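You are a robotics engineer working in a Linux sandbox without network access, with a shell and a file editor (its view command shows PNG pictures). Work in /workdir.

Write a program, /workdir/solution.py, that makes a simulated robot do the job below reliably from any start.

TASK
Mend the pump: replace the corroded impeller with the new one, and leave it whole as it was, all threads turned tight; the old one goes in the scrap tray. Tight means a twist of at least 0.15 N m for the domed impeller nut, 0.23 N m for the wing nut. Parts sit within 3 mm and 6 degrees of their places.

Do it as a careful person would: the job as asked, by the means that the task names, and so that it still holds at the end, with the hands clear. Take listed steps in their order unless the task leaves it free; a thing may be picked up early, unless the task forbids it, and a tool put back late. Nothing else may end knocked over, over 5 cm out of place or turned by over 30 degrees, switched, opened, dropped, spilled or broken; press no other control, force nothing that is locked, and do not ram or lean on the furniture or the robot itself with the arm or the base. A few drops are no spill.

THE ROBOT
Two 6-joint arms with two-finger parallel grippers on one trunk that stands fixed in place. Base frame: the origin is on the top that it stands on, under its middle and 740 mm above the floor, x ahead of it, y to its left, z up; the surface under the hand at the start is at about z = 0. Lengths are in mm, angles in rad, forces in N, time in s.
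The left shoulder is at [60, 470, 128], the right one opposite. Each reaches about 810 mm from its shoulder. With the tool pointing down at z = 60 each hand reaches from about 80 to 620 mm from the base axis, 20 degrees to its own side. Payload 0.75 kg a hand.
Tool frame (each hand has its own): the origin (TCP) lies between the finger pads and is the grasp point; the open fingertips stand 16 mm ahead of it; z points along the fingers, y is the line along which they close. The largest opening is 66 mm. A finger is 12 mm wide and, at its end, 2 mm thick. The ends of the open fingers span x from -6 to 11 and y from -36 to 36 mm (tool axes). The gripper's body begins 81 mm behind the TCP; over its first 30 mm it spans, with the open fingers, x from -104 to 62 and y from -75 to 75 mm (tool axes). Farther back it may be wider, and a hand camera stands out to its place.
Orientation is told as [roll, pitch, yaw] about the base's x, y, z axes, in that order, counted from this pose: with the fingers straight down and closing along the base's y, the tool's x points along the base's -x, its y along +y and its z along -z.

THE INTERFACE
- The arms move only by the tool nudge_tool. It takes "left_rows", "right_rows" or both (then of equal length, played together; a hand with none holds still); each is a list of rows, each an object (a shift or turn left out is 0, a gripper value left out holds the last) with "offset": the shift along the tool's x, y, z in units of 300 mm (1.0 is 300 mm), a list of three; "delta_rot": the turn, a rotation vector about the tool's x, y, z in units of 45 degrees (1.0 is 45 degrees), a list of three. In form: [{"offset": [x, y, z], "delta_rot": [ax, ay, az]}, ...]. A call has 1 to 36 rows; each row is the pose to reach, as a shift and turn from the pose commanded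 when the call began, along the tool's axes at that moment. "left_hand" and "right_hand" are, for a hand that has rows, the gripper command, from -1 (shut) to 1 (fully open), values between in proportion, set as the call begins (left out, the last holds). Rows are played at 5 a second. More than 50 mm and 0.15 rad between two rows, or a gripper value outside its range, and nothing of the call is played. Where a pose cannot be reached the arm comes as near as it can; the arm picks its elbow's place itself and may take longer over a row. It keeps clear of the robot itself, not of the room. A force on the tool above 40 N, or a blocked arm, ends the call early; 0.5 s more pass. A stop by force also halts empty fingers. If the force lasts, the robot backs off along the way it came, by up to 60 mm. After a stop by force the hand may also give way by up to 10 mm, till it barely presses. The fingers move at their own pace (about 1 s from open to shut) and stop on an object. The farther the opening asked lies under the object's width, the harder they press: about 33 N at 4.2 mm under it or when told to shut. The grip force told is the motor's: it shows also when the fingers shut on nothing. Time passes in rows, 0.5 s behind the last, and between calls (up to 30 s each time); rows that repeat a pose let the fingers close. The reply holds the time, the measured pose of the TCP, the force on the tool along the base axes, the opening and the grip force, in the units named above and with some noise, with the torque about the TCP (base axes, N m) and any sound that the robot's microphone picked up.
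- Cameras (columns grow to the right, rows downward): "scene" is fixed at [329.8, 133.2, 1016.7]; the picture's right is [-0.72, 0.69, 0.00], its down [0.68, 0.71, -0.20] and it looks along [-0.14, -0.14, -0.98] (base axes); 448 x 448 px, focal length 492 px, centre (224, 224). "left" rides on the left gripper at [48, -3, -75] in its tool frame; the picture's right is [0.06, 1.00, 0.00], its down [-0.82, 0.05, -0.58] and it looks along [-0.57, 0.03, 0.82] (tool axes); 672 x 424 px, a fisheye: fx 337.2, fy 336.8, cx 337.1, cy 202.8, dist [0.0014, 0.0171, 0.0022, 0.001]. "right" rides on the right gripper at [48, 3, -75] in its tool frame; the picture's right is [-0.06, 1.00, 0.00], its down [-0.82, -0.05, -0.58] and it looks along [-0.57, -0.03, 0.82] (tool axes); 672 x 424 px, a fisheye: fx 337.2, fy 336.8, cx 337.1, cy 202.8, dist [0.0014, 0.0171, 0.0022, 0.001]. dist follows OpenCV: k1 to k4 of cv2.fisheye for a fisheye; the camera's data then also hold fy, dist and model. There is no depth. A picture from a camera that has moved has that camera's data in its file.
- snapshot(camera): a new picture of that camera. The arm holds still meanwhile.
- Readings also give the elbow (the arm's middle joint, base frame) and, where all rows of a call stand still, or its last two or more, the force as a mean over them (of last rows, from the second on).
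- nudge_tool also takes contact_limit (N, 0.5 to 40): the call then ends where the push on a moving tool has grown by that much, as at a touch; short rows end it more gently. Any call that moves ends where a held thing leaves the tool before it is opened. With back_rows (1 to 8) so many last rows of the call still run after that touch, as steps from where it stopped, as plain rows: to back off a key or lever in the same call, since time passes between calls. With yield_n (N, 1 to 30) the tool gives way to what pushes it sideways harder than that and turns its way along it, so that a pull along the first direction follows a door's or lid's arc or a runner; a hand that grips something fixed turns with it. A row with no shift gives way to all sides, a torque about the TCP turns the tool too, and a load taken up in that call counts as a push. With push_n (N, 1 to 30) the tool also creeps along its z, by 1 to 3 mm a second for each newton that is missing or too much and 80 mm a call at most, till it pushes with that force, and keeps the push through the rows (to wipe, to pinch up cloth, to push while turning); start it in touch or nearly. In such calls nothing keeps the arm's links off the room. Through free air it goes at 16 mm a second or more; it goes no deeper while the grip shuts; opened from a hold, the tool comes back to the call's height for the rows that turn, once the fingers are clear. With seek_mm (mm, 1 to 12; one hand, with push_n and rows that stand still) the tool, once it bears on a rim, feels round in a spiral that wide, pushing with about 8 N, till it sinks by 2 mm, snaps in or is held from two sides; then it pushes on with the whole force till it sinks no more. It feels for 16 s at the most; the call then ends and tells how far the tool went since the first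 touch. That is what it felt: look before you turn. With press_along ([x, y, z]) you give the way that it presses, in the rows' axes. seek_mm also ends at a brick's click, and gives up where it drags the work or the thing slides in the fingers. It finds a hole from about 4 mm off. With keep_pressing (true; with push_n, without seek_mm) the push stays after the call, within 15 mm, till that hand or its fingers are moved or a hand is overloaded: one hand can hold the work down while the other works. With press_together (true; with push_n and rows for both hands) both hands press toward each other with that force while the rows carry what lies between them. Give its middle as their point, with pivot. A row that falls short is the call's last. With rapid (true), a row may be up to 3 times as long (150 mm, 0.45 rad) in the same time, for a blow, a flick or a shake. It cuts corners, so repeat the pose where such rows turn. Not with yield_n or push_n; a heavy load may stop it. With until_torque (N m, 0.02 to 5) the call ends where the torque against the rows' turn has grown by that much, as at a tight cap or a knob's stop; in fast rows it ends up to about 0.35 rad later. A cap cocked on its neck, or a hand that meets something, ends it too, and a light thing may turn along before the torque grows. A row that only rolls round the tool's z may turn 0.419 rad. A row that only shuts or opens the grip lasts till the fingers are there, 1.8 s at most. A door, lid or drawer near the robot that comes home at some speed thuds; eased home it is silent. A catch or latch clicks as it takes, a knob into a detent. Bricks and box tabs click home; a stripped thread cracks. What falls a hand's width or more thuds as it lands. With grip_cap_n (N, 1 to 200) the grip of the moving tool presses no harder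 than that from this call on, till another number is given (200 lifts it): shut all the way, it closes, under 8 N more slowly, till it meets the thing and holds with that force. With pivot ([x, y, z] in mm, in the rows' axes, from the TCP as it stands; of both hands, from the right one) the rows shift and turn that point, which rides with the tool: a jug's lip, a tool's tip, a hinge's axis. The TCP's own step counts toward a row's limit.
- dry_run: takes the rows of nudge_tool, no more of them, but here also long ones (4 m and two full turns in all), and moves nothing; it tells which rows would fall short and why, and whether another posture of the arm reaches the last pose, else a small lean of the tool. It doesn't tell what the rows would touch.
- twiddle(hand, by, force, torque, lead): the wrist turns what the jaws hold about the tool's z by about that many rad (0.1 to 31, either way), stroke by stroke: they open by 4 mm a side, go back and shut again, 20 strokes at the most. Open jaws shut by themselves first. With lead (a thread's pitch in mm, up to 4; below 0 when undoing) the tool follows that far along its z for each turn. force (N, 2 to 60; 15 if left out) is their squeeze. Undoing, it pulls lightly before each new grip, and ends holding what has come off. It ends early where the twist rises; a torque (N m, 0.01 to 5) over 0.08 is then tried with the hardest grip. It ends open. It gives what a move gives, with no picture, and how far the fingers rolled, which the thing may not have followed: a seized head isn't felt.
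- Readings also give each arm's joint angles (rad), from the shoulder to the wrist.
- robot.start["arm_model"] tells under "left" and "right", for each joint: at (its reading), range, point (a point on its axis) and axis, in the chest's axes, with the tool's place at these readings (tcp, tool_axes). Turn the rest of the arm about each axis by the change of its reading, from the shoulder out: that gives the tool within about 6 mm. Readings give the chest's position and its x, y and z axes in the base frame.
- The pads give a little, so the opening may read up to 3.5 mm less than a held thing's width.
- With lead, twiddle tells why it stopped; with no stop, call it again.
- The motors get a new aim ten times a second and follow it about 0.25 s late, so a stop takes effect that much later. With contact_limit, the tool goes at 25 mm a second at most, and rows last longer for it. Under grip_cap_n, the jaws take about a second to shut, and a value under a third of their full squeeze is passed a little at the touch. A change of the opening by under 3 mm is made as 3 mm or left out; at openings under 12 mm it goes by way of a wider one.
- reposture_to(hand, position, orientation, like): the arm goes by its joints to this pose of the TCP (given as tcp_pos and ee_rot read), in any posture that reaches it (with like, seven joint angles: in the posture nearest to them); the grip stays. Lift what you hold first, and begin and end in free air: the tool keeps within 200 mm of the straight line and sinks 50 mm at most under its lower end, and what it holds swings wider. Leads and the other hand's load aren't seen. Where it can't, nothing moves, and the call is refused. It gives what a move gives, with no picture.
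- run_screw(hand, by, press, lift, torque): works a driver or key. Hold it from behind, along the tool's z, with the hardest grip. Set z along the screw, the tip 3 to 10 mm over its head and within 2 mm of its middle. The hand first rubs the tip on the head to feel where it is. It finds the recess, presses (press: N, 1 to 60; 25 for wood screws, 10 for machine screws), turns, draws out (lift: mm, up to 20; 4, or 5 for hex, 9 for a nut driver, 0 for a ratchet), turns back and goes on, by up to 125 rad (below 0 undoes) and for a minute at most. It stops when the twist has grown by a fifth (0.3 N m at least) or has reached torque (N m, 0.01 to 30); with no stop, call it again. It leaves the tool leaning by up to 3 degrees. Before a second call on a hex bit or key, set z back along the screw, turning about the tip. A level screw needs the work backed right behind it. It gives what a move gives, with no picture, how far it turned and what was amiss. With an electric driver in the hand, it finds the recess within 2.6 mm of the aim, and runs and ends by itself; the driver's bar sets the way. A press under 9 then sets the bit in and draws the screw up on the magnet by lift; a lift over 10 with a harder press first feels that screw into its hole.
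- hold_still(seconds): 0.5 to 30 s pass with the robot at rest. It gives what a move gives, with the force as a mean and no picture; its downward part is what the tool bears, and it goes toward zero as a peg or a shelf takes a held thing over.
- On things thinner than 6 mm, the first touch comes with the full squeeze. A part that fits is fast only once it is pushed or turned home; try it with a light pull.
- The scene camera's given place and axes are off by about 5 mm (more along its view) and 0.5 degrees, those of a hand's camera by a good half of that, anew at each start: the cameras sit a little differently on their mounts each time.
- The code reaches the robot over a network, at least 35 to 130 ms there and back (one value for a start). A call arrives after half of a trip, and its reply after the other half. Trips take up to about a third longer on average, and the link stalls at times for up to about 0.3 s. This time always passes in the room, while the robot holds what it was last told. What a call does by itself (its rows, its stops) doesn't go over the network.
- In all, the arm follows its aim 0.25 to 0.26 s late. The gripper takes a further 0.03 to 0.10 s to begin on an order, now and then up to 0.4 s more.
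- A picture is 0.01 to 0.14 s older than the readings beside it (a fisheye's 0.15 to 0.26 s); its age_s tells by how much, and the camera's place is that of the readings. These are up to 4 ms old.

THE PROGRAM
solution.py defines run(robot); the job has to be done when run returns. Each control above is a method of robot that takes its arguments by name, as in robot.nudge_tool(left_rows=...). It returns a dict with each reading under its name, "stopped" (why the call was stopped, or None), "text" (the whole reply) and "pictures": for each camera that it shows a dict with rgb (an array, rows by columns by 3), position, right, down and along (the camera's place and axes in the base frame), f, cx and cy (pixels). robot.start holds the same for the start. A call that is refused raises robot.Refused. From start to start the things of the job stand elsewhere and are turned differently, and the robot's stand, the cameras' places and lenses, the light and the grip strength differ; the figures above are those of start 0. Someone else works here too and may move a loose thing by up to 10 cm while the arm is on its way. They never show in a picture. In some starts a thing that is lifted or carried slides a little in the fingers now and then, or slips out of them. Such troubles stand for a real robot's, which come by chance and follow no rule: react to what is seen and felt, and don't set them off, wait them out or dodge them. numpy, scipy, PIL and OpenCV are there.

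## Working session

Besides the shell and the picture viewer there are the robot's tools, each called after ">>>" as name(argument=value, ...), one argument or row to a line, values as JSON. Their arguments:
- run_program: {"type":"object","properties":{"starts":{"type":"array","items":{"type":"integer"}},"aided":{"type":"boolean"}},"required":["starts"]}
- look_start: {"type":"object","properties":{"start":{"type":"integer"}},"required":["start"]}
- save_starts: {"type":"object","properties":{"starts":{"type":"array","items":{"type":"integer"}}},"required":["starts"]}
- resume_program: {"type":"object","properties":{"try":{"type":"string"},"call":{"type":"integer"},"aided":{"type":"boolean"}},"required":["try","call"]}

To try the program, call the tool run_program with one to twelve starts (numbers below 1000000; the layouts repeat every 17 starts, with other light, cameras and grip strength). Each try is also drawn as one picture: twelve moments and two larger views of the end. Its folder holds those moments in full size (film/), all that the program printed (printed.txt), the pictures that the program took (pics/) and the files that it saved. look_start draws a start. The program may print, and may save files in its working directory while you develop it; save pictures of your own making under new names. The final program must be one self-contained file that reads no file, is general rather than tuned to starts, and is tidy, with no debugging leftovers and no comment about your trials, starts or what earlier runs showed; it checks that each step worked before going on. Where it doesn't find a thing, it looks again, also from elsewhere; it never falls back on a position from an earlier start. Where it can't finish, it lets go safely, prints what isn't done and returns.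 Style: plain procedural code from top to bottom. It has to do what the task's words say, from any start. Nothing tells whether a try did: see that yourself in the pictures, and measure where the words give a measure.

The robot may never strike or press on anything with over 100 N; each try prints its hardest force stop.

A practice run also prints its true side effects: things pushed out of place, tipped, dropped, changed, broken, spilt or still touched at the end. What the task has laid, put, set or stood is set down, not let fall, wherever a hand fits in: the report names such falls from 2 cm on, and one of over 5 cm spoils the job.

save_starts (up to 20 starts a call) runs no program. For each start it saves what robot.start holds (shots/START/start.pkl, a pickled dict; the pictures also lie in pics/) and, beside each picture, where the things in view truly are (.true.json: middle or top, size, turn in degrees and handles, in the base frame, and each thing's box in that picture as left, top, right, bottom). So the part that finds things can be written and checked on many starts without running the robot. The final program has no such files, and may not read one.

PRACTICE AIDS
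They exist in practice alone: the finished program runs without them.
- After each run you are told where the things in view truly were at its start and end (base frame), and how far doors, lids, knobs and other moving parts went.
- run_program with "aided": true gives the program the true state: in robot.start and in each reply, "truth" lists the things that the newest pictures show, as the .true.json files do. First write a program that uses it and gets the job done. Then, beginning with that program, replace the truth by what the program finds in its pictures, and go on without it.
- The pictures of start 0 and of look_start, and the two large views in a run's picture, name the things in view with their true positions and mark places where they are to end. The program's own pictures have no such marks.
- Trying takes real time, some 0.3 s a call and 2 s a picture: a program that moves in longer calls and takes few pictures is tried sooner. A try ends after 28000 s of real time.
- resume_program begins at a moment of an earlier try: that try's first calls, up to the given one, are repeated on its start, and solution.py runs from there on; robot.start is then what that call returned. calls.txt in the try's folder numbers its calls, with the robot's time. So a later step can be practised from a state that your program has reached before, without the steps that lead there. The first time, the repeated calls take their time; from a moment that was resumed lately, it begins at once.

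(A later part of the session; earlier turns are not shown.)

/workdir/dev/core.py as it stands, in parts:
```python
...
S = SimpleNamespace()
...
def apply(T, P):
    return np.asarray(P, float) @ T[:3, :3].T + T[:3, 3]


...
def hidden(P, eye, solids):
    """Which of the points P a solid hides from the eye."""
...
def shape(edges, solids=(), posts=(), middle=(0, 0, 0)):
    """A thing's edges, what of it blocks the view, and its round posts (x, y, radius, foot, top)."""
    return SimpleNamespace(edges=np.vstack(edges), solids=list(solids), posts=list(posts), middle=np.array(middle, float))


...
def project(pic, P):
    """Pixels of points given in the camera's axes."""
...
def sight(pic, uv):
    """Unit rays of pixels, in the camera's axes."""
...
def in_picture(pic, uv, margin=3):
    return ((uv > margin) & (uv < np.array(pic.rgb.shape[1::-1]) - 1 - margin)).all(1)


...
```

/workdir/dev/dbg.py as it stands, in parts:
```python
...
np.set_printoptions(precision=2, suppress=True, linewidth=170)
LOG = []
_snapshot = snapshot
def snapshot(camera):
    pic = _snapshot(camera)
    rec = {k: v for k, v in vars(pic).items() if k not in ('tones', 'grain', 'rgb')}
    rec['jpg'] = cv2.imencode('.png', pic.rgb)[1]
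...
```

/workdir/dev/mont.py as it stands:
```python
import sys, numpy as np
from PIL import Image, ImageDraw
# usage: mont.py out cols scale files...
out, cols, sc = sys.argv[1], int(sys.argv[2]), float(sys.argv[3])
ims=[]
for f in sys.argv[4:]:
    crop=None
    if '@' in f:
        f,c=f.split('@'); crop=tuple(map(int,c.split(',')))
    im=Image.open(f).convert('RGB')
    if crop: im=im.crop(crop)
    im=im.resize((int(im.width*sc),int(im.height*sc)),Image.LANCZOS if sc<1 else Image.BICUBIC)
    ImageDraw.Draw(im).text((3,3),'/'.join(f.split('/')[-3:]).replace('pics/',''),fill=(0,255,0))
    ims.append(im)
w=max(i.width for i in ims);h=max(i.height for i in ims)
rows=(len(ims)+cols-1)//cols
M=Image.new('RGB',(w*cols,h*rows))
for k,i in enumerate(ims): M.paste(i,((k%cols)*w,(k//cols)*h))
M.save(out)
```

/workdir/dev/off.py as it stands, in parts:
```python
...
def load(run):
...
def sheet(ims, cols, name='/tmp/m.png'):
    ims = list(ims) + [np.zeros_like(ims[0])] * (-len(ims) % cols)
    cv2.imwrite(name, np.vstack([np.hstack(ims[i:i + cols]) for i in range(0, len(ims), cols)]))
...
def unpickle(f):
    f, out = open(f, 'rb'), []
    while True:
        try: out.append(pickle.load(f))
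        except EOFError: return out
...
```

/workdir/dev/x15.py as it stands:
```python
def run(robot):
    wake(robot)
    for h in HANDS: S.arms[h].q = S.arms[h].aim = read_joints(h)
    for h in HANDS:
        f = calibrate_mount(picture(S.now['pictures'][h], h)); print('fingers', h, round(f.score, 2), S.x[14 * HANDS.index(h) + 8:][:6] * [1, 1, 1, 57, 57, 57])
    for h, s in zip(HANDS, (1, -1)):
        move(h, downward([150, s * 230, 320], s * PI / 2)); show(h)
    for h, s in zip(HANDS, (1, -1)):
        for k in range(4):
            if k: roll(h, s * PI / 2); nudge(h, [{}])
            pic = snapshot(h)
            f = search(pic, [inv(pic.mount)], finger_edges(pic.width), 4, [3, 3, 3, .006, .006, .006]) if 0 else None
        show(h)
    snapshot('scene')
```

>>> run_program(
  starts=[0,1,2,3,4,5,6,7,8,9,10,11],
  aided=true,
)

```text
start 0: the program ran to its end; ended at 25 s after 23 calls; force stops 0; side effects: none; picture: runs/023_start0/film.png
truly, at the start (base frame, mm): new impeller middle [273.0, -111.0, 10.0], turned -17.0 degrees; blue pump casing middle [128.0, -70.0, 125.0], turned 90.0 degrees; domed impeller nut middle [140.0, -70.0, 136.0], turned 90.0 degrees; wing nut middle [140.0, -128.0, 138.0], turned 90.0 degrees; wing nut middle [140.0, -12.0, 138.0], turned 90.0 degrees; corroded impeller middle [140.0, -70.0, 117.0], turned 90.0 degrees; scrap top [191.0, 166.0, 4.0], turned 168.0 degrees; scrap tray middle [191.0, 166.0, 16.0], turned 168.0 degrees
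truly, at the end (base frame, mm): new impeller middle [273.0, -111.0, 10.0], turned -17.0 degrees; blue pump casing middle [128.0, -70.0, 125.0], turned 90.0 degrees; domed impeller nut middle [140.0, -70.0, 136.0], turned 90.0 degrees; wing nut middle [140.0, -128.0, 138.0], turned 90.0 degrees; wing nut middle [140.0, -12.0, 138.0], turned 90.0 degrees; scrap top [191.0, 166.0, 4.0], turned 168.0 degrees; scrap tray middle [191.0, 166.0, 16.0], turned 168.0 degrees; twenty tooth gear middle [-100.0, -350.0, 10.0], turned 98.0 degrees
fingers left 0.96 [-1.9  -0.63 -1.61 -0.14 -0.07  0.09]
fingers right 0.94 [-3.17 -1.31  3.79  0.13 -0.02 -0.03]
1[] t 4.4 p [148.3 233.6 319.2] tilt [ 0.51 -0.52] yaw 89.6 q6 2.78 F [0.9, -1.7, 1.4] T [-0.02, 0.0, 0.02] w 66.0 g 0.1 
2[] t 8.5 p [ 149.  -231.9  320.3] tilt [0.57 0.12] yaw -89.8 q6 2.78 F [1.0, 1.2, 0.9] T [0.03, 0.01, 0.04] w 66.0 g 0.0 
12[] t 16.5 p [147.6 235.  319.1] tilt [ 0.4  -0.23] yaw -179.8 q6 -1.92 F [-0.2, 0.1, 0.5] T [0.04, -0.02, 0.06] w 66.0 g 0.1 
22[] t 24.9 p [ 148.6 -233.   319.6] tilt [0.69 0.16] yaw 179.3 q6 -1.91 F [0.8, 1.3, 1.4] T [-0.03, 0.04, -0.07] w 66.0 g 0.1

start 1: the program ran to its end; ended at 24 s after 23 calls; force stops 0; side effects: none; picture: runs/023_start1/film.png
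truly, at the start (base frame, mm): new impeller middle [209.0, -68.0, 10.0], turned 82.0 degrees; blue pump casing middle [172.0, 70.0, 125.0], turned -90.0 degrees; domed impeller nut middle [160.0, 70.0, 136.0], turned -90.0 degrees; wing nut middle [160.0, 128.0, 138.0], turned -90.0 degrees; wing nut middle [160.0, 12.0, 138.0], turned -90.0 degrees; corroded impeller middle [160.0, 70.0, 117.0], turned -90.0 degrees; scrap top [262.0, -269.0, 4.0], turned -115.0 degrees; pump leaflet middle [464.0, 76.0, 133.0], turned -100.0 degrees; scrap tray middle [262.0, -269.0, 16.0], turned -115.0 degrees; twenty tooth gear middle [400.0, 350.0, 10.0], turned -82.0 degrees
truly, at the end (base frame, mm): new impeller middle [209.0, -68.0, 10.0], turned 82.0 degrees; blue pump casing middle [172.0, 70.0, 125.0], turned -90.0 degrees; domed impeller nut middle [160.0, 70.0, 136.0], turned -90.0 degrees; wing nut middle [160.0, 128.0, 138.0], turned -90.0 degrees; wing nut middle [160.0, 12.0, 138.0], turned -90.0 degrees; scrap top [262.0, -269.0, 4.0], turned -115.0 degrees; scrap tray middle [262.0, -269.0, 16.0], turned -115.0 degrees; twenty tooth gear middle [400.0, 350.0, 10.0], turned -82.0 degrees; pump leaflet middle [464.0, 76.0, 133.0], turned -100.0 degrees
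fingers left 0.95 [ 0.78 -0.83 -2.84 -0.07  0.07  0.  ]
fingers right 0.97 [ 3.11  3.17 -1.52  0.13  0.14 -0.13]
1[] t 4.3 p [149.2 232.7 319.7] tilt [ 0.23 -0.11] yaw 90.1 q6 2.78 F [1.3, -1.5, 1.6] T [0.0, -0.02, -0.01] w 65.9 g 0.2 
2[] t 8.3 p [ 148.6 -231.6  320.2] tilt [0.11 0.17] yaw -89.9 q6 2.78 F [0.7, 0.4, 1.1] T [0.03, -0.01, 0.04] w 65.9 g 0.0 
12[] t 15.9 p [148.4 233.2 319. ] tilt [0.4 0. ] yaw -179.6 q6 -1.92 F [0.8, 0.0, 0.5] T [-0.03, 0.0, 0.0] w 65.9 g 0.0 
22[] t 23.5 p [ 147.7 -232.4  319.7] tilt [ 0.11 -0.  ] yaw 179.5 q6 -1.92 F [-0.2, -0.5, 0.4] T [0.04, -0.02, -0.01] w 65.9 g 0.1

start 2: the program ran to its end; ended at 24 s after 23 calls; force stops 0; side effects: none; picture: runs/023_start2/film.png
truly, at the start (base frame, mm): new impeller middle [239.0, 283.0, 10.0], turned 107.0 degrees; blue pump casing middle [128.0, -20.0, 125.0], turned 90.0 degrees; domed impeller nut middle [140.0, -20.0, 136.0], turned 90.0 degrees; wing nut middle [140.0, -78.0, 138.0], turned 90.0 degrees; wing nut middle [140.0, 38.0, 138.0], turned 90.0 degrees; corroded impeller middle [140.0, -20.0, 117.0], turned 90.0 degrees; scrap top [67.0, 224.0, 4.0], turned 106.0 degrees; scrap tray middle [67.0, 224.0, 16.0], turned 106.0 degrees
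truly, at the end (base frame, mm): new impeller middle [239.0, 283.0, 10.0], turned 107.0 degrees; blue pump casing middle [128.0, -20.0, 125.0], turned 90.0 degrees; domed impeller nut middle [140.0, -20.0, 136.0], turned 90.0 degrees; wing nut middle [140.0, -78.0, 138.0], turned 90.0 degrees; wing nut middle [140.0, 38.0, 138.0], turned 90.0 degrees; scrap top [67.0, 224.0, 4.0], turned 106.0 degrees; scrap tray middle [67.0, 224.0, 16.0], turned 106.0 degrees; twenty tooth gear middle [-100.0, -300.0, 10.0], turned 98.0 degrees; pump leaflet middle [-176.0, 78.0, 133.0], turned 89.0 degrees
fingers left 0.94 [-1.8   2.93 -0.63 -0.1  -0.1  -0.04]
fingers right 0.95 [-1.51  0.47  2.6   0.04 -0.06 -0.05]
1[] t 4.3 p [150.2 230.4 319.7] tilt [0.69 0.28] yaw 89.8 q6 2.78 F [0.8, -1.7, 0.9] T [-0.01, 0.01, -0.08] w 66.1 g 0.0 
2[] t 8.4 p [ 149.3 -232.4  320.7] tilt [0.57 0.34] yaw -89.9 q6 2.78 F [-0.1, 1.3, 1.6] T [0.04, -0.02, -0.01] w 66.1 g 0.0 
12[] t 16.1 p [148.7 231.5 318.8] tilt [0.68 0.29] yaw -179.4 q6 -1.91 F [1.0, -1.8, 1.8] T [0.03, 0.04, 0.05] w 66.1 g 0.2 
22[] t 24.0 p [ 147.7 -234.   319.5] tilt [ 0.52 -0.  ] yaw 179.5 q6 -1.91 F [0.0, -0.2, 0.3] T [-0.02, 0.03, -0.06] w 66.1 g 0.1

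start 3: the program ran to its end; ended at 25 s after 23 calls; force stops 0; side effects: none; picture: runs/023_start3/film.png
truly, at the start (base frame, mm): new impeller middle [39.0, -188.0, 10.0], turned 55.0 degrees; blue pump casing middle [171.0, 70.0, 125.0], turned -90.0 degrees; domed impeller nut middle [160.0, 70.0, 136.0], turned -90.0 degrees; wing nut middle [160.0, 128.0, 138.0], turned -90.0 degrees; wing nut middle [160.0, 12.0, 138.0], turned -90.0 degrees; corroded impeller middle [160.0, 70.0, 117.0], turned -90.0 degrees; scrap top [220.0, -208.0, 4.0], turned -98.0 degrees; pump leaflet middle [447.0, -51.0, 133.0], turned -79.0 degrees; scrap tray middle [220.0, -208.0, 16.0], turned -98.0 degrees; twenty tooth gear middle [400.0, 350.0, 10.0], turned -82.0 degrees
truly, at the end (base frame, mm): new impeller middle [39.0, -188.0, 10.0], turned 55.0 degrees; blue pump casing middle [171.0, 70.0, 125.0], turned -90.0 degrees; domed impeller nut middle [160.0, 70.0, 136.0], turned -90.0 degrees; wing nut middle [160.0, 128.0, 138.0], turned -90.0 degrees; wing nut middle [160.0, 12.0, 138.0], turned -90.0 degrees; scrap top [220.0, -208.0, 4.0], turned -98.0 degrees; scrap tray middle [220.0, -208.0, 16.0], turned -98.0 degrees; pump leaflet middle [447.0, -51.0, 133.0], turned -79.0 degrees
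fingers left 0.95 [-0.12 -0.76 -2.58  0.   -0.02 -0.03]
fingers right 0.97 [ 0.49  0.28 -1.46 -0.1  -0.06  0.12]
1[] t 4.4 p [148.8 231.2 319.6] tilt [ 0.23 -0.29] yaw 89.8 q6 2.78 F [0.4, -0.9, 1.0] T [-0.04, -0.02, -0.01] w 65.9 g 0.0 
2[] t 8.5 p [ 149.1 -231.9  320.6] tilt [0.63 0.4 ] yaw -90.1 q6 2.79 F [0.9, 2.0, 1.5] T [0.06, -0.02, 0.03] w 65.9 g 0.0 
12[] t 16.4 p [147.8 232.8 319.5] tilt [ 0.12 -0.11] yaw -179.7 q6 -1.92 F [0.4, 0.2, 1.1] T [-0.03, 0.04, 0.04] w 65.9 g 0.0 
22[] t 24.6 p [ 148.2 -233.1  319.8] tilt [0.4  0.22] yaw 179.3 q6 -1.91 F [0.7, 0.8, 0.1] T [-0.01, -0.01, 0.01] w 65.9 g 0.0

start 4: the program ran to its end; ended at 23 s after 23 calls; force stops 0; side effects: none; picture: runs/023_start4/film.png
truly, at the start (base frame, mm): new impeller middle [221.0, -57.0, 10.0], turned -38.0 degrees; blue pump casing middle [171.0, 70.0, 125.0], turned -90.0 degrees; domed impeller nut middle [160.0, 70.0, 136.0], turned -90.0 degrees; wing nut middle [160.0, 128.0, 138.0], turned -90.0 degrees; wing nut middle [160.0, 12.0, 138.0], turned -90.0 degrees; corroded impeller middle [160.0, 70.0, 117.0], turned -90.0 degrees; scrap top [205.0, -252.0, 4.0], turned -71.0 degrees; pump leaflet middle [449.0, -28.0, 133.0], turned -95.0 degrees; scrap tray middle [205.0, -252.0, 16.0], turned -71.0 degrees; twenty tooth gear middle [400.0, 350.0, 10.0], turned -82.0 degrees
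truly, at the end (base frame, mm): new impeller middle [221.0, -57.0, 10.0], turned -38.0 degrees; blue pump casing middle [171.0, 70.0, 125.0], turned -90.0 degrees; domed impeller nut middle [160.0, 70.0, 136.0], turned -90.0 degrees; wing nut middle [160.0, 128.0, 138.0], turned -90.0 degrees; wing nut middle [160.0, 12.0, 138.0], turned -90.0 degrees; scrap top [205.0, -252.0, 4.0], turned -71.0 degrees; scrap tray middle [205.0, -252.0, 16.0], turned -71.0 degrees; twenty tooth gear middle [400.0, 350.0, 10.0], turned -82.0 degrees; pump leaflet middle [449.0, -28.0, 133.0], turned -95.0 degrees
fingers left 0.91 [-3.35  0.58  2.42 -0.07 -0.08 -0.09]
fingers right 0.97 [ 0.37 -1.02 -0.1  -0.04  0.01  0.17]
1[] t 4.4 p [150.3 231.9 320.2] tilt [ 0.23 -0.4 ] yaw 89.9 q6 2.78 F [1.5, -1.7, 1.3] T [-0.02, -0.01, -0.03] w 66.0 g 0.0 
2[] t 8.4 p [ 150.9 -231.9  319.7] tilt [ 0.4 -0. ] yaw -90.0 q6 2.78 F [1.4, 1.5, 1.4] T [0.06, 0.0, 0.03] w 66.0 g 0.0 
12[] t 15.7 p [146.9 232.4 319.6] tilt [ 0.   -0.17] yaw -179.8 q6 -1.92 F [0.4, -0.5, 0.7] T [0.01, -0.01, 0.04] w 66.0 g 0.2 
22[] t 23.0 p [ 148.3 -232.4  318.5] tilt [ 0.4  -0.01] yaw 179.2 q6 -1.91 F [0.4, 0.1, 0.8] T [-0.01, 0.0, -0.01] w 66.0 g 0.1

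start 5: the program ran to its end; ended at 25 s after 23 calls; force stops 0; side effects: none; picture: runs/023_start5/film.png
truly, at the start (base frame, mm): new impeller middle [19.0, -229.0, 10.0], turned -128.0 degrees; blue pump casing middle [172.0, 70.0, 125.0], turned -90.0 degrees; domed impeller nut middle [160.0, 70.0, 136.0], turned -90.0 degrees; wing nut middle [160.0, 128.0, 138.0], turned -90.0 degrees; wing nut middle [160.0, 12.0, 138.0], turned -90.0 degrees; corroded impeller middle [160.0, 70.0, 117.0], turned -90.0 degrees; scrap top [261.0, -236.0, 4.0], turned -94.0 degrees; pump leaflet middle [458.0, 11.0, 133.0], turned -89.0 degrees; scrap tray middle [261.0, -236.0, 16.0], turned -94.0 degrees; twenty tooth gear middle [400.0, 350.0, 10.0], turned -82.0 degrees
truly, at the end (base frame, mm): new impeller middle [19.0, -229.0, 10.0], turned -128.0 degrees; blue pump casing middle [172.0, 70.0, 125.0], turned -90.0 degrees; domed impeller nut middle [160.0, 70.0, 136.0], turned -90.0 degrees; wing nut middle [160.0, 128.0, 138.0], turned -90.0 degrees; wing nut middle [160.0, 12.0, 138.0], turned -90.0 degrees; scrap top [261.0, -236.0, 4.0], turned -94.0 degrees; scrap tray middle [261.0, -236.0, 16.0], turned -94.0 degrees; twenty tooth gear middle [400.0, 350.0, 10.0], turned -82.0 degrees; pump leaflet middle [458.0, 11.0, 133.0], turned -89.0 degrees
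fingers left 0.93 [-3.74  2.43  0.7   0.   -0.04 -0.37]
fingers right 0.98 [-3.54 -0.92  4.51 -0.11  0.05  0.15]
1[] t 4.5 p [149.5 231.  320.1] tilt [-0.   -0.29] yaw 89.7 q6 2.78 F [1.7, -2.6, 0.7] T [-0.03, 0.01, -0.04] w 65.9 g 0.1 
2[] t 8.6 p [ 149.8 -232.6  320.6] tilt [0.4  0.17] yaw -90.0 q6 2.78 F [-0.1, 1.0, 0.0] T [0.03, -0.02, -0.03] w 65.9 g 0.1 
12[] t 16.5 p [148.4 232.6 319.6] tilt [0.23 0.  ] yaw -179.5 q6 -1.92 F [0.3, -1.0, 1.2] T [0.03, 0.0, 0.03] w 65.9 g 0.1 
22[] t 24.5 p [ 148.2 -233.8  320.1] tilt [0.4  0.11] yaw 179.6 q6 -1.92 F [0.1, -0.3, -0.4] T [-0.02, -0.02, -0.07] w 65.9 g 0.1

start 6: the program ran to its end; ended at 24 s after 23 calls; force stops 0; side effects: none; picture: runs/023_start6/film.png
truly, at the start (base frame, mm): new impeller middle [174.0, -48.0, 10.0], turned 167.0 degrees; blue pump casing middle [172.0, 70.0, 125.0], turned -90.0 degrees; domed impeller nut middle [160.0, 70.0, 136.0], turned -90.0 degrees; wing nut middle [160.0, 128.0, 138.0], turned -90.0 degrees; wing nut middle [160.0, 12.0, 138.0], turned -90.0 degrees; scrap top [111.0, -201.0, 4.0], turned -68.0 degrees; pump leaflet middle [416.0, 44.0, 133.0], turned -89.0 degrees; twenty tooth gear middle [400.0, 350.0, 10.0], turned -82.0 degrees; scrap tray middle [111.0, -201.0, 16.0], turned -68.0 degrees
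truly, at the end (base frame, mm): new impeller middle [174.0, -48.0, 10.0], turned 167.0 degrees; blue pump casing middle [172.0, 70.0, 125.0], turned -90.0 degrees; domed impeller nut middle [160.0, 70.0, 136.0], turned -90.0 degrees; wing nut middle [160.0, 128.0, 138.0], turned -90.0 degrees; wing nut middle [160.0, 12.0, 138.0], turned -90.0 degrees; scrap top [111.0, -201.0, 4.0], turned -68.0 degrees; scrap tray middle [111.0, -201.0, 16.0], turned -68.0 degrees; pump leaflet middle [416.0, 44.0, 133.0], turned -89.0 degrees; twenty tooth gear middle [400.0, 350.0, 10.0], turned -82.0 degrees
fingers left 0.96 [ 2.32 -1.09 -2.13 -0.07  0.06  0.07]
fingers right 0.95 [-2.44  0.24  6.1   0.02 -0.05 -0.1 ]
1[] t 4.4 p [148.7 230.9 320.1] tilt [ 0.57 -0.17] yaw 90.2 q6 2.79 F [0.4, -1.7, 0.9] T [0.0, 0.01, 0.01] w 65.9 g 0.1 
2[] t 8.6 p [ 149.5 -232.7  321.1] tilt [0.29 0.12] yaw -89.8 q6 2.78 F [0.1, 1.1, 1.0] T [0.0, -0.03, 0.01] w 65.9 g 0.1 
12[] t 16.1 p [148.1 232.2 319.7] tilt [0.57 0.01] yaw -179.4 q6 -1.91 F [0.9, -0.9, 1.0] T [0.03, 0.0, 0.01] w 65.9 g 0.1 
22[] t 23.6 p [ 147.7 -234.8  319.7] tilt [ 0.4  -0.01] yaw 179.3 q6 -1.91 F [-0.2, 0.2, 0.6] T [-0.01, 0.01, -0.04] w 65.9 g 0.1

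start 7: the program ran to its end; ended at 23 s after 23 calls; force stops 0; side effects: none; picture: runs/023_start7/film.png
truly, at the start (base frame, mm): new impeller middle [123.0, -147.0, 10.0], turned 71.0 degrees; blue pump casing middle [172.0, 70.0, 125.0], turned -90.0 degrees; domed impeller nut middle [160.0, 70.0, 136.0], turned -90.0 degrees; wing nut middle [160.0, 128.0, 138.0], turned -90.0 degrees; wing nut middle [160.0, 12.0, 138.0], turned -90.0 degrees; corroded impeller middle [160.0, 70.0, 117.0], turned -90.0 degrees; scrap top [308.0, -256.0, 4.0], turned -70.0 degrees; pump leaflet middle [394.0, 83.0, 133.0], turned -84.0 degrees; scrap tray middle [308.0, -256.0, 16.0], turned -70.0 degrees; twenty tooth gear middle [400.0, 350.0, 10.0], turned -82.0 degrees
truly, at the end (base frame, mm): new impeller middle [123.0, -147.0, 10.0], turned 71.0 degrees; blue pump casing middle [172.0, 70.0, 125.0], turned -90.0 degrees; domed impeller nut middle [160.0, 70.0, 136.0], turned -90.0 degrees; wing nut middle [160.0, 128.0, 138.0], turned -90.0 degrees; wing nut middle [160.0, 12.0, 138.0], turned -90.0 degrees; scrap top [308.0, -256.0, 4.0], turned -70.0 degrees; scrap tray middle [308.0, -256.0, 16.0], turned -70.0 degrees; pump leaflet middle [394.0, 83.0, 133.0], turned -84.0 degrees; twenty tooth gear middle [400.0, 350.0, 10.0], turned -82.0 degrees
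fingers left 0.95 [-1.46  1.27 -5.14 -0.03 -0.09 -0.03]
fingers right 0.99 [ 4.28 -1.56  1.02 -0.05  0.02  0.08]
1[] t 4.2 p [150.2 232.8 320.6] tilt [0.4  0.06] yaw 90.1 q6 2.78 F [1.5, -0.9, 1.1] T [-0.02, -0.01, -0.04] w 65.9 g 0.1 
2[] t 8.2 p [ 148.7 -232.2  321.4] tilt [0.4 0. ] yaw -89.8 q6 2.78 F [0.1, 1.6, 0.7] T [0.04, 0.0, 0.02] w 65.9 g 0.1 
12[] t 15.3 p [148.2 234.3 319.3] tilt [0.4  0.12] yaw -179.4 q6 -1.92 F [0.3, -1.2, 0.1] T [0.02, 0.02, 0.05] w 65.9 g 0.0 
22[] t 22.6 p [ 148.5 -233.   320.3] tilt [ 0.52 -0.  ] yaw 179.5 q6 -1.92 F [0.8, 0.7, 0.3] T [-0.01, -0.01, -0.04] w 65.9 g 0.0

start 8: the program ran to its end; ended at 25 s after 23 calls; force stops 0; side effects: none; picture: runs/023_start8/film.png
truly, at the start (base frame, mm): new impeller middle [190.0, -77.0, 10.0], turned 130.0 degrees; blue pump casing middle [172.0, 70.0, 125.0], turned -90.0 degrees; domed impeller nut middle [160.0, 70.0, 136.0], turned -90.0 degrees; wing nut middle [160.0, 128.0, 138.0], turned -90.0 degrees; wing nut middle [160.0, 12.0, 138.0], turned -90.0 degrees; corroded impeller middle [160.0, 70.0, 117.0], turned -90.0 degrees; scrap top [104.0, -259.0, 4.0], turned 108.0 degrees; pump leaflet middle [405.0, 79.0, 133.0], turned -109.0 degrees; scrap tray middle [104.0, -259.0, 16.0], turned 108.0 degrees; twenty tooth gear middle [400.0, 350.0, 10.0], turned -82.0 degrees
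truly, at the end (base frame, mm): new impeller middle [190.0, -77.0, 10.0], turned 130.0 degrees; blue pump casing middle [172.0, 70.0, 125.0], turned -90.0 degrees; domed impeller nut middle [160.0, 70.0, 136.0], turned -90.0 degrees; wing nut middle [160.0, 128.0, 138.0], turned -90.0 degrees; wing nut middle [160.0, 12.0, 138.0], turned -90.0 degrees; scrap top [104.0, -259.0, 4.0], turned 108.0 degrees; scrap tray middle [104.0, -259.0, 16.0], turned 108.0 degrees; pump leaflet middle [405.0, 79.0, 133.0], turned -109.0 degrees; twenty tooth gear middle [400.0, 350.0, 10.0], turned -82.0 degrees
fingers left 0.94 [-1.39  0.28 -1.03 -0.1   0.05 -0.15]
fingers right 0.97 [-3.04  0.48  4.33 -0.06  0.09 -0.06]
1[] t 4.3 p [148.7 231.2 320.4] tilt [ 0.4 -0.4] yaw 90.1 q6 2.79 F [0.5, -1.8, 1.4] T [0.0, -0.04, -0.04] w 66.0 g 0.1 
2[] t 8.4 p [ 149.4 -232.3  320.2] tilt [0.17 0.12] yaw -89.8 q6 2.78 F [0.2, 2.0, 1.7] T [0.02, -0.01, 0.01] w 66.0 g 0.2 
12[] t 16.4 p [148.  233.1 319.3] tilt [ 0.4  -0.11] yaw -179.6 q6 -1.92 F [-0.5, -0.9, -0.4] T [-0.05, 0.0, 0.03] w 66.0 g 0.1 
22[] t 24.4 p [ 147.1 -233.9  320.3] tilt [0.12 0.11] yaw 179.8 q6 -1.92 F [-0.1, 0.3, 0.1] T [0.01, -0.02, -0.03] w 66.0 g 0.1

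start 9: the program ran to its end; ended at 25 s after 23 calls; force stops 0; side effects: none; picture: runs/023_start9/film.png
truly, at the start (base frame, mm): new impeller middle [295.0, -5.0, 10.0], turned 155.0 degrees; blue pump casing middle [128.0, -70.0, 125.0], turned 90.0 degrees; domed impeller nut middle [140.0, -70.0, 136.0], turned 90.0 degrees; wing nut middle [140.0, -128.0, 138.0], turned 90.0 degrees; wing nut middle [140.0, -12.0, 138.0], turned 90.0 degrees; scrap top [112.0, 166.0, 4.0], turned 59.0 degrees; scrap tray middle [112.0, 166.0, 16.0], turned 59.0 degrees
truly, at the end (base frame, mm): new impeller middle [295.0, -5.0, 10.0], turned 155.0 degrees; blue pump casing middle [128.0, -70.0, 125.0], turned 90.0 degrees; domed impeller nut middle [140.0, -70.0, 136.0], turned 90.0 degrees; wing nut middle [140.0, -128.0, 138.0], turned 90.0 degrees; wing nut middle [140.0, -12.0, 138.0], turned 90.0 degrees; scrap top [112.0, 166.0, 4.0], turned 59.0 degrees; scrap tray middle [112.0, 166.0, 16.0], turned 59.0 degrees; twenty tooth gear middle [-100.0, -350.0, 10.0], turned 98.0 degrees; pump leaflet middle [-176.0, -73.0, 133.0], turned 93.0 degrees
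fingers left 0.97 [ 1.65 -1.97  3.7  -0.05  0.01  0.04]
fingers right 0.97 [ 1.36  1.85 -2.13  0.05 -0.15 -0.13]
1[] t 4.5 p [149.9 231.7 320.7] tilt [ 0.23 -0.23] yaw 90.1 q6 2.78 F [0.8, -1.4, 1.6] T [-0.01, -0.01, -0.02] w 65.9 g 0.1 
2[] t 8.6 p [ 149.4 -230.6  319.8] tilt [0.63 0.12] yaw -89.8 q6 2.78 F [1.4, 1.3, 1.5] T [0.04, 0.0, 0.02] w 65.9 g 0.1 
12[] t 16.7 p [147.8 233.2 320.3] tilt [ 0.23 -0.23] yaw -179.5 q6 -1.92 F [0.2, -0.2, 1.1] T [0.0, -0.02, 0.06] w 65.9 g 0.1 
22[] t 24.7 p [ 148.2 -232.8  319.6] tilt [ 0.51 -0.18] yaw 179.6 q6 -1.92 F [0.3, 0.2, 0.3] T [-0.05, 0.01, -0.05] w 65.9 g 0.1

start 10: the program ran to its end; ended at 24 s after 23 calls; force stops 0; side effects: none; picture: runs/023_start10/film.png
truly, at the start (base frame, mm): new impeller middle [119.0, 232.0, 10.0], turned 122.0 degrees; blue pump casing middle [172.0, 70.0, 125.0], turned -90.0 degrees; domed impeller nut middle [160.0, 70.0, 136.0], turned -90.0 degrees; wing nut middle [160.0, 128.0, 138.0], turned -90.0 degrees; wing nut middle [160.0, 12.0, 138.0], turned -90.0 degrees; corroded impeller middle [160.0, 70.0, 117.0], turned -90.0 degrees; scrap top [84.0, -279.0, 4.0], turned -77.0 degrees; pump leaflet middle [460.0, 41.0, 133.0], turned -86.0 degrees; twenty tooth gear middle [400.0, 350.0, 10.0], turned -82.0 degrees
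truly, at the end (base frame, mm): new impeller middle [119.0, 232.0, 10.0], turned 122.0 degrees; blue pump casing middle [172.0, 70.0, 125.0], turned -90.0 degrees; domed impeller nut middle [160.0, 70.0, 136.0], turned -90.0 degrees; wing nut middle [160.0, 128.0, 138.0], turned -90.0 degrees; wing nut middle [160.0, 12.0, 138.0], turned -90.0 degrees; scrap top [84.0, -279.0, 4.0], turned -77.0 degrees; scrap tray middle [84.0, -279.0, 16.0], turned -77.0 degrees; twenty tooth gear middle [400.0, 350.0, 10.0], turned -82.0 degrees; pump leaflet middle [460.0, 41.0, 133.0], turned -86.0 degrees
fingers left 0.92 [ 0.14 -1.    1.24  0.11  0.06 -0.22]
fingers right 0.98 [-0.23 -1.53 -1.48  0.05 -0.09 -0.14]
1[] t 4.5 p [149.7 232.  320.9] tilt [ 0.4  -0.17] yaw 89.9 q6 2.78 F [0.7, -1.1, 1.1] T [0.0, 0.03, -0.02] w 66.0 g 0.1 
2[] t 8.6 p [ 149.7 -229.1  314.7] tilt [ 0.69 -1.2 ] yaw -89.8 q6 2.79 F [-0.5, -1.5, -0.8] T [0.04, 0.01, 0.02] w 66.0 g 0.1 
12[] t 16.1 p [148.9 234.  319.8] tilt [0.51 0.12] yaw -179.3 q6 -1.91 F [0.3, -0.3, -0.3] T [0.05, 0.0, 0.03] w 66.0 g 0.0 
22[] t 23.7 p [ 149.4 -228.4  317. ] tilt [ 0.79 -1.21] yaw 179.6 q6 -1.91 F [0.4, 0.1, -0.3] T [-0.06, -0.02, -0.01] w 66.0 g 0.0

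start 11: the program ran to its end; ended at 23 s after 23 calls; force stops 0; side effects: none; picture: runs/023_start11/film.png
truly, at the start (base frame, mm): new impeller middle [279.0, 10.0, 10.0], turned -32.0 degrees; blue pump casing middle [128.0, -20.0, 125.0], turned 90.0 degrees; domed impeller nut middle [140.0, -20.0, 136.0], turned 90.0 degrees; wing nut middle [140.0, -78.0, 138.0], turned 90.0 degrees; wing nut middle [140.0, 38.0, 138.0], turned 90.0 degrees; corroded impeller middle [140.0, -20.0, 117.0], turned 90.0 degrees; scrap top [170.0, 187.0, 4.0], turned 66.0 degrees; scrap tray middle [170.0, 187.0, 16.0], turned 66.0 degrees
truly, at the end (base frame, mm): new impeller middle [279.0, 10.0, 10.0], turned -32.0 degrees; blue pump casing middle [128.0, -20.0, 125.0], turned 90.0 degrees; domed impeller nut middle [140.0, -20.0, 136.0], turned 90.0 degrees; wing nut middle [140.0, -78.0, 138.0], turned 90.0 degrees; wing nut middle [140.0, 38.0, 138.0], turned 90.0 degrees; scrap top [170.0, 187.0, 4.0], turned 66.0 degrees; scrap tray middle [170.0, 187.0, 16.0], turned 66.0 degrees; twenty tooth gear middle [-100.0, -300.0, 10.0], turned 98.0 degrees
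fingers left 0.98 [ 3.88 -2.19 -4.47 -0.02 -0.01  0.04]
fingers right 0.96 [ 3.36 -1.86 -4.45 -0.05 -0.11  0.14]
1[] t 4.2 p [150.4 231.5 319.3] tilt [0.69 0.  ] yaw 90.1 q6 2.79 F [1.5, -1.8, 1.6] T [0.0, 0.02, -0.02] w 65.9 g 0.0 
2[] t 8.2 p [ 149.7 -231.5  320.8] tilt [ 0.4 -0. ] yaw -90.2 q6 2.79 F [1.6, 0.9, 1.5] T [0.05, -0.02, 0.04] w 65.9 g 0.1 
12[] t 15.4 p [147.7 232.7 319.2] tilt [0.4 0.4] yaw 180.0 q6 -1.92 F [0.3, -0.2, 0.0] T [-0.02, 0.01, 0.05] w 65.9 g 0.0 
22[] t 22.6 p [ 148.4 -232.9  320.3] tilt [0.4  0.11] yaw 179.3 q6 -1.91 F [0.2, 0.5, 0.8] T [0.02, 0.02, -0.01] w 65.9 g 0.1
```

```bash
cd /workdir; python3 - <<'E'
import re
s=open('dev/dbg.py').read()
s=s.replace("LOG = []\n","LOG = []\n_print = print\n_log = open('log.txt', 'a', buffering=1)\ndef print(*a, **k): _print(*a, **k, file=_log)\n",1)
open('dev/dbg.py','w').write(s)
E
cat dev/core.py dev/dbg.py dev/x15.py > solution.py
```

```text
(no output)
```

>>> run_program(
  starts=[12,13,14,15,16],
  aided=true,
)

```text
start 12: the program ran to its end; ended at 25 s after 23 calls; force stops 0; side effects: none; picture: runs/024_start12/film.png
truly, at the start (base frame, mm): new impeller middle [282.0, 258.0, 10.0], turned 14.0 degrees; blue pump casing middle [128.0, -20.0, 125.0], turned 90.0 degrees; domed impeller nut middle [140.0, -20.0, 136.0], turned 90.0 degrees; wing nut middle [140.0, -78.0, 138.0], turned 90.0 degrees; wing nut middle [140.0, 38.0, 138.0], turned 90.0 degrees; corroded impeller middle [140.0, -20.0, 117.0], turned 90.0 degrees; scrap top [115.0, 173.0, 4.0], turned 130.0 degrees; scrap tray middle [115.0, 173.0, 16.0], turned 130.0 degrees
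truly, at the end (base frame, mm): new impeller middle [282.0, 258.0, 10.0], turned 14.0 degrees; blue pump casing middle [128.0, -20.0, 125.0], turned 90.0 degrees; domed impeller nut middle [140.0, -20.0, 136.0], turned 90.0 degrees; wing nut middle [140.0, -78.0, 138.0], turned 90.0 degrees; wing nut middle [140.0, 38.0, 138.0], turned 90.0 degrees; scrap top [115.0, 173.0, 4.0], turned 130.0 degrees; scrap tray middle [115.0, 173.0, 16.0], turned 130.0 degrees; twenty tooth gear middle [-100.0, -300.0, 10.0], turned 98.0 degrees; pump leaflet middle [-182.0, 54.0, 133.0], turned 97.0 degrees

start 13: the program ran to its end; ended at 25 s after 23 calls; force stops 0; side effects: none; picture: runs/024_start13/film.png
truly, at the start (base frame, mm): new impeller middle [174.0, 224.0, 10.0], turned 54.0 degrees; blue pump casing middle [172.0, 70.0, 125.0], turned -90.0 degrees; domed impeller nut middle [160.0, 70.0, 136.0], turned -90.0 degrees; wing nut middle [160.0, 128.0, 138.0], turned -90.0 degrees; wing nut middle [160.0, 12.0, 138.0], turned -90.0 degrees; corroded impeller middle [160.0, 70.0, 117.0], turned -90.0 degrees; scrap top [167.0, -306.0, 4.0], turned -62.0 degrees; pump leaflet middle [430.0, 74.0, 133.0], turned -106.0 degrees; scrap tray middle [167.0, -306.0, 16.0], turned -62.0 degrees; twenty tooth gear middle [400.0, 350.0, 10.0], turned -82.0 degrees
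truly, at the end (base frame, mm): new impeller middle [174.0, 224.0, 10.0], turned 54.0 degrees; blue pump casing middle [172.0, 70.0, 125.0], turned -90.0 degrees; domed impeller nut middle [160.0, 70.0, 136.0], turned -90.0 degrees; wing nut middle [160.0, 128.0, 138.0], turned -90.0 degrees; wing nut middle [160.0, 12.0, 138.0], turned -90.0 degrees; scrap top [167.0, -306.0, 4.0], turned -62.0 degrees; scrap tray middle [167.0, -306.0, 16.0], turned -62.0 degrees; pump leaflet middle [430.0, 74.0, 133.0], turned -106.0 degrees; twenty tooth gear middle [400.0, 350.0, 10.0], turned -82.0 degrees

start 14: the program ran to its end; ended at 24 s after 23 calls; force stops 0; side effects: none; picture: runs/024_start14/film.png
truly, at the start (base frame, mm): new impeller middle [77.0, -154.0, 10.0], turned -30.0 degrees; blue pump casing middle [172.0, -30.0, 125.0], turned -90.0 degrees; domed impeller nut middle [160.0, -30.0, 136.0], turned -90.0 degrees; wing nut middle [160.0, 28.0, 138.0], turned -90.0 degrees; wing nut middle [160.0, -88.0, 138.0], turned -90.0 degrees; scrap top [138.0, -304.0, 4.0], turned -110.0 degrees; scrap tray middle [138.0, -304.0, 16.0], turned -110.0 degrees; twenty tooth gear middle [400.0, 250.0, 10.0], turned -82.0 degrees
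truly, at the end (base frame, mm): new impeller middle [77.0, -154.0, 10.0], turned -30.0 degrees; blue pump casing middle [172.0, -30.0, 125.0], turned -90.0 degrees; domed impeller nut middle [160.0, -30.0, 136.0], turned -90.0 degrees; wing nut middle [160.0, 28.0, 138.0], turned -90.0 degrees; wing nut middle [160.0, -88.0, 138.0], turned -90.0 degrees; scrap top [138.0, -304.0, 4.0], turned -110.0 degrees; scrap tray middle [138.0, -304.0, 16.0], turned -110.0 degrees; twenty tooth gear middle [400.0, 250.0, 10.0], turned -82.0 degrees; pump leaflet middle [476.0, -115.0, 133.0], turned -79.0 degrees

start 15: the program ran to its end; ended at 23 s after 23 calls; force stops 0; side effects: none; picture: runs/024_start15/film.png
truly, at the start (base frame, mm): new impeller middle [197.0, -77.0, 10.0], turned 7.0 degrees; blue pump casing middle [172.0, 70.0, 125.0], turned -90.0 degrees; domed impeller nut middle [160.0, 70.0, 136.0], turned -90.0 degrees; wing nut middle [160.0, 128.0, 138.0], turned -90.0 degrees; wing nut middle [160.0, 12.0, 138.0], turned -90.0 degrees; scrap top [50.0, -182.0, 4.0], turned -29.0 degrees; pump leaflet middle [410.0, -13.0, 133.0], turned -80.0 degrees; twenty tooth gear middle [400.0, 350.0, 10.0], turned -82.0 degrees; scrap tray middle [50.0, -182.0, 16.0], turned -29.0 degrees
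truly, at the end (base frame, mm): new impeller middle [197.0, -77.0, 10.0], turned 7.0 degrees; blue pump casing middle [172.0, 70.0, 125.0], turned -90.0 degrees; domed impeller nut middle [160.0, 70.0, 136.0], turned -90.0 degrees; wing nut middle [160.0, 128.0, 138.0], turned -90.0 degrees; wing nut middle [160.0, 12.0, 138.0], turned -90.0 degrees; scrap top [50.0, -182.0, 4.0], turned -29.0 degrees; scrap tray middle [50.0, -182.0, 16.0], turned -29.0 degrees; pump leaflet middle [410.0, -13.0, 133.0], turned -80.0 degrees; twenty tooth gear middle [400.0, 350.0, 10.0], turned -82.0 degrees

start 16: the program ran to its end; ended at 25 s after 23 calls; force stops 0; side effects: none; picture: runs/024_start16/film.png
truly, at the start (base frame, mm): new impeller middle [162.0, 134.0, 10.0], turned 163.0 degrees; blue pump casing middle [78.0, -70.0, 125.0], turned 90.0 degrees; domed impeller nut middle [90.0, -70.0, 136.0], turned 90.0 degrees; wing nut middle [90.0, -128.0, 138.0], turned 90.0 degrees; wing nut middle [90.0, -12.0, 138.0], turned 90.0 degrees; scrap top [11.0, 268.0, 4.0], turned 83.0 degrees; scrap tray middle [11.0, 268.0, 16.0], turned 83.0 degrees
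truly, at the end (base frame, mm): new impeller middle [162.0, 134.0, 10.0], turned 163.0 degrees; blue pump casing middle [78.0, -70.0, 125.0], turned 90.0 degrees; domed impeller nut middle [90.0, -70.0, 136.0], turned 90.0 degrees; wing nut middle [90.0, -128.0, 138.0], turned 90.0 degrees; wing nut middle [90.0, -12.0, 138.0], turned 90.0 degrees; scrap top [11.0, 268.0, 4.0], turned 83.0 degrees; scrap tray middle [11.0, 268.0, 16.0], turned 83.0 degrees; twenty tooth gear middle [-150.0, -350.0, 10.0], turned 98.0 degrees
```

```bash
cd /workdir; ls runs/023_start0 runs/023_start0/pics; python3 dev/mont.py /tmp/m.png 4 0.7 $(ls runs/023_start7/pics/*_left.png runs/023_start7/pics/*_right.png | tail -10 | grep -v /000_) $(ls runs/023_start2/pics/*_left.png runs/023_start2/pics/*_right.png | grep -v /000_)
```

```text
runs/023_start0:
arms.pkl
calls.txt
film
film.png
pics
pics.pkl
printed.txt
replies.pkl
solution.py
states.pkl

runs/023_start0/pics:
000_left.json
000_left.png
000_right.json
000_right.png
000_scene.json
000_scene.png
004_left.json
004_left.png
007_left.json
007_left.png
011_left.json
011_left.png
014_left.json
014_left.png
015_right.json
015_right.png
019_right.json
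019_right.png
022_right.json
022_right.png
026_right.json
026_right.png
027_scene.json
027_scene.png
```

View /tmp/m.png

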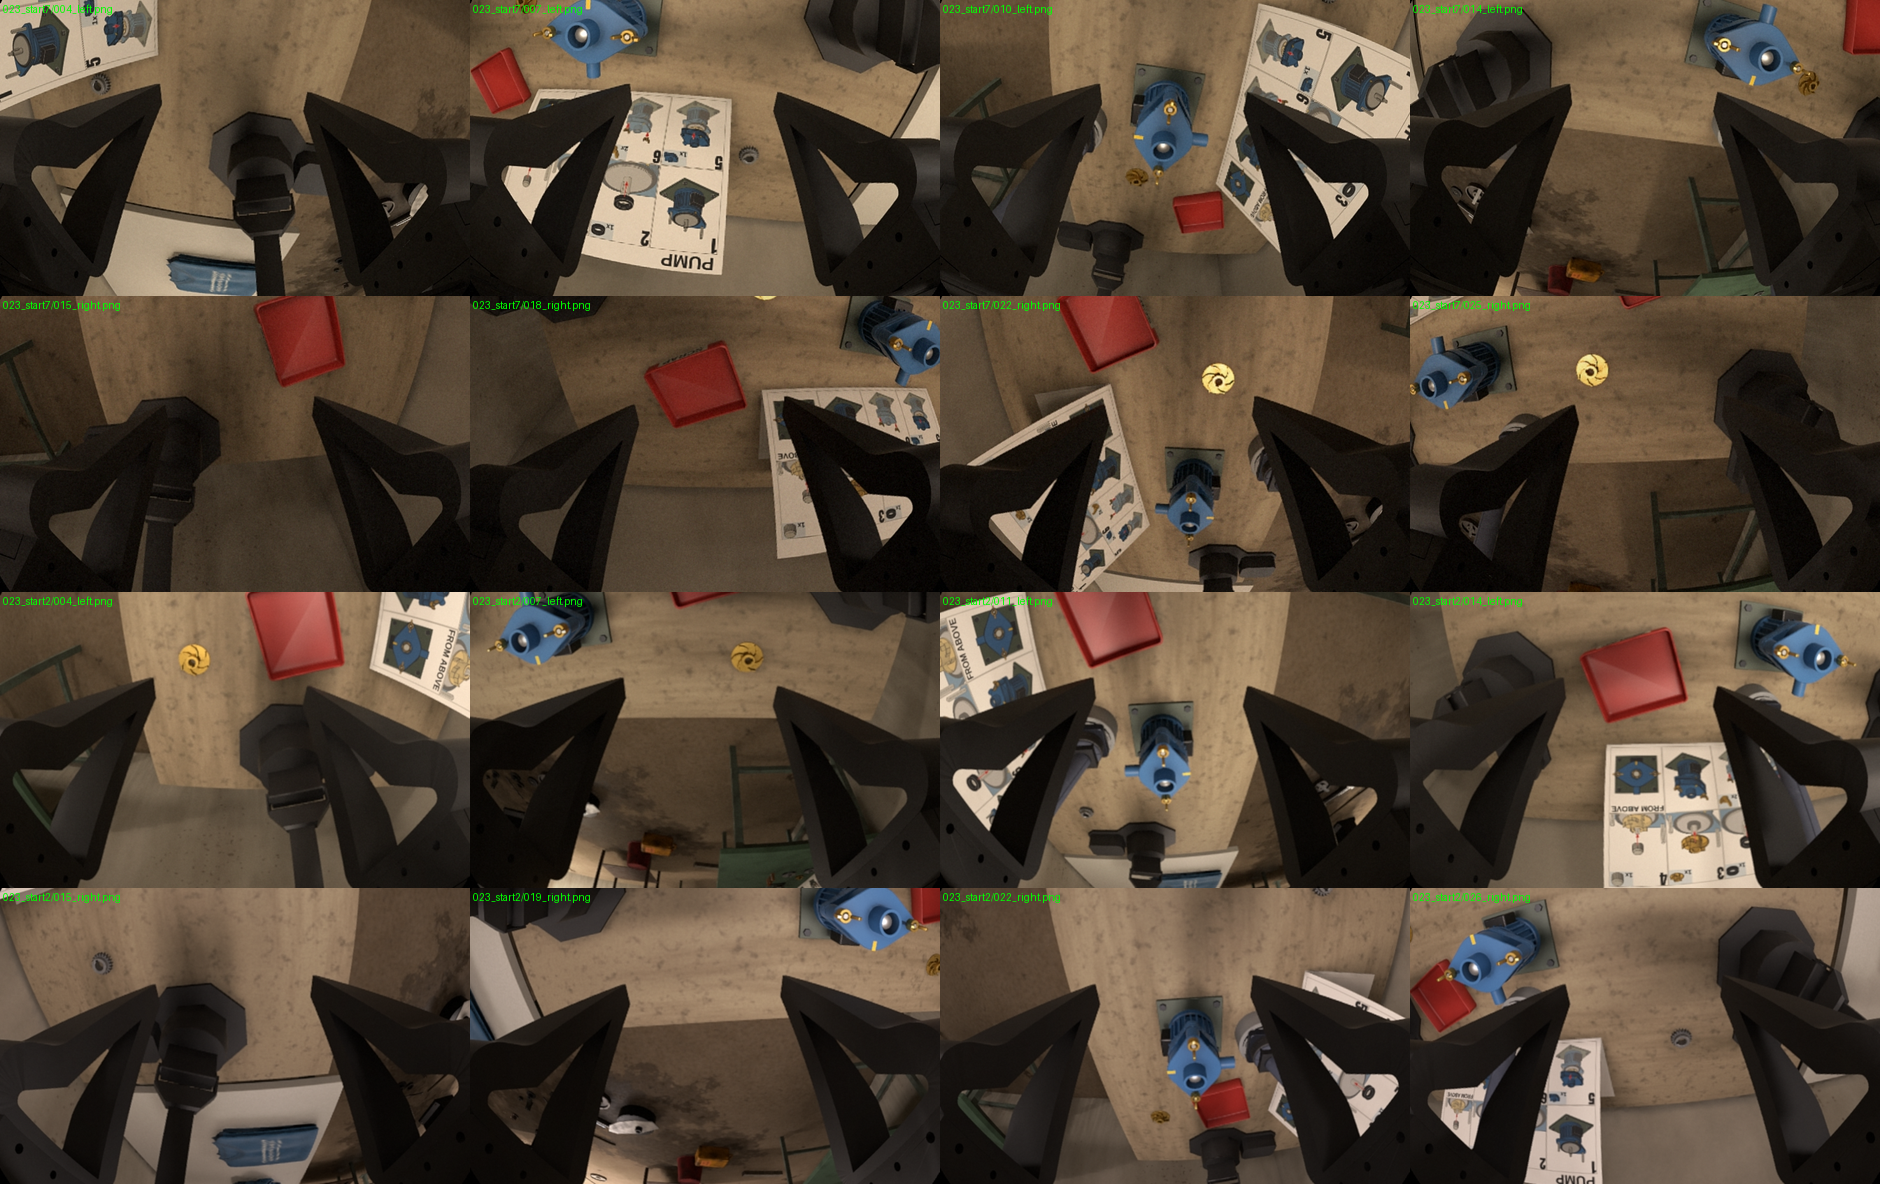

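```bash
cd /workdir
cat > dev/s1.py <<'E'
from off import *
import json
def survey(k):
    run = f'023_start{k}' if k < 12 else f'024_start{k}'
    d = f'/workdir/runs/{run}'
    S.arms, S.chest = pickle.load(open(d + '/arms.pkl', 'rb'))
    out = []
    for r in unpickle(d + '/pics.pkl'):
        p = SimpleNamespace(**r); p.rgb = cv2.imdecode(r['jpg'], 1); p.grain = None
        p.tones = cv2.GaussianBlur(16 * np.sqrt(p.rgb.astype(np.float32) + 4), (0, 0), 0.7)
        p.name = f'{k}:{len(out)}'; out.append(p)
    st = unpickle(d + '/states.pkl')[-1][1]
    S.x, S.P = st['x'], st['P']
    truth = {}
    for n, name, a, r in unpickle(d + '/replies.pkl'):
        for t in r.get('truth', []): truth[t['name']] = t
    return out, truth
def pixels(pic, P):
    return project(pic, apply(inv(pic.pose), P))
def unblocked(pic):
    mask = np.ones(pic.rgb.shape[:2], np.uint8)
    if pic.hand:
        v, u = np.mgrid[0:mask.shape[0]:4, 0:mask.shape[1]:4]
        blocked = hidden(400 * sight(pic, np.c_[u.ravel() + 1.5, v.ravel() + 1.5]), np.zeros(3), pic.blocks).reshape(u.shape)
        mask = cv2.resize(1 - blocked.astype(np.uint8), mask.shape[::-1], interpolation=cv2.INTER_NEAREST)
    return mask > 0
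def hues(pic):
    logs = np.log(cv2.GaussianBlur(pic.rgb.astype(np.float32), (0, 0), 1.2) + 6)
    h = np.dstack([logs[..., 0] - logs[..., 1], logs[..., 1] - logs[..., 2], logs[..., 1]])
    x, y = np.mgrid[40:280:8, -380:380:8]
    uv = pixels(pic, np.c_[x.ravel(), y.ravel(), np.zeros(x.size)])
    u, v = uv[in_picture(pic, uv)].astype(int).T
    ok = unblocked(pic)
    b = np.median(h[v, u][ok[v, u]], 0)
    return h - b, b, ok
if __name__ == '__main__':
    ims = []
    for k in map(int, sys.argv[1:]):
        pics, truth = survey(k)
        for i in (2, 6, 7, 8):
            h, b, ok = hues(pics[i]); print(k, i, b)
            im = np.clip(128 + h[..., ::-1] * [60, 250, 250], 0, 255).astype(np.uint8); im[~ok] //= 3
            ims.append(cv2.resize(im, (470, 297)))
    sheet(ims, 4)
E
cd dev; python3 s1.py 7 2 4 13
```

```text
7 2 [0.2  0.31 4.55]
7 6 [0.23 0.32 4.57]
7 7 [0.23 0.32 4.52]
7 8 [0.37 0.41 4.44]
2 2 [0.18 0.27 4.83]
2 6 [0.19 0.22 4.73]
2 7 [0.19 0.22 4.71]
2 8 [0.17 0.24 4.64]
4 2 [0.2  0.27 4.56]
4 6 [0.17 0.25 4.66]
4 7 [0.17 0.25 4.65]
4 8 [0.25 0.29 4.48]
13 2 [0.18 0.27 4.58]
13 6 [0.2  0.29 4.71]
13 7 [0.2  0.29 4.65]
13 8 [0.17 0.18 4.43]
```

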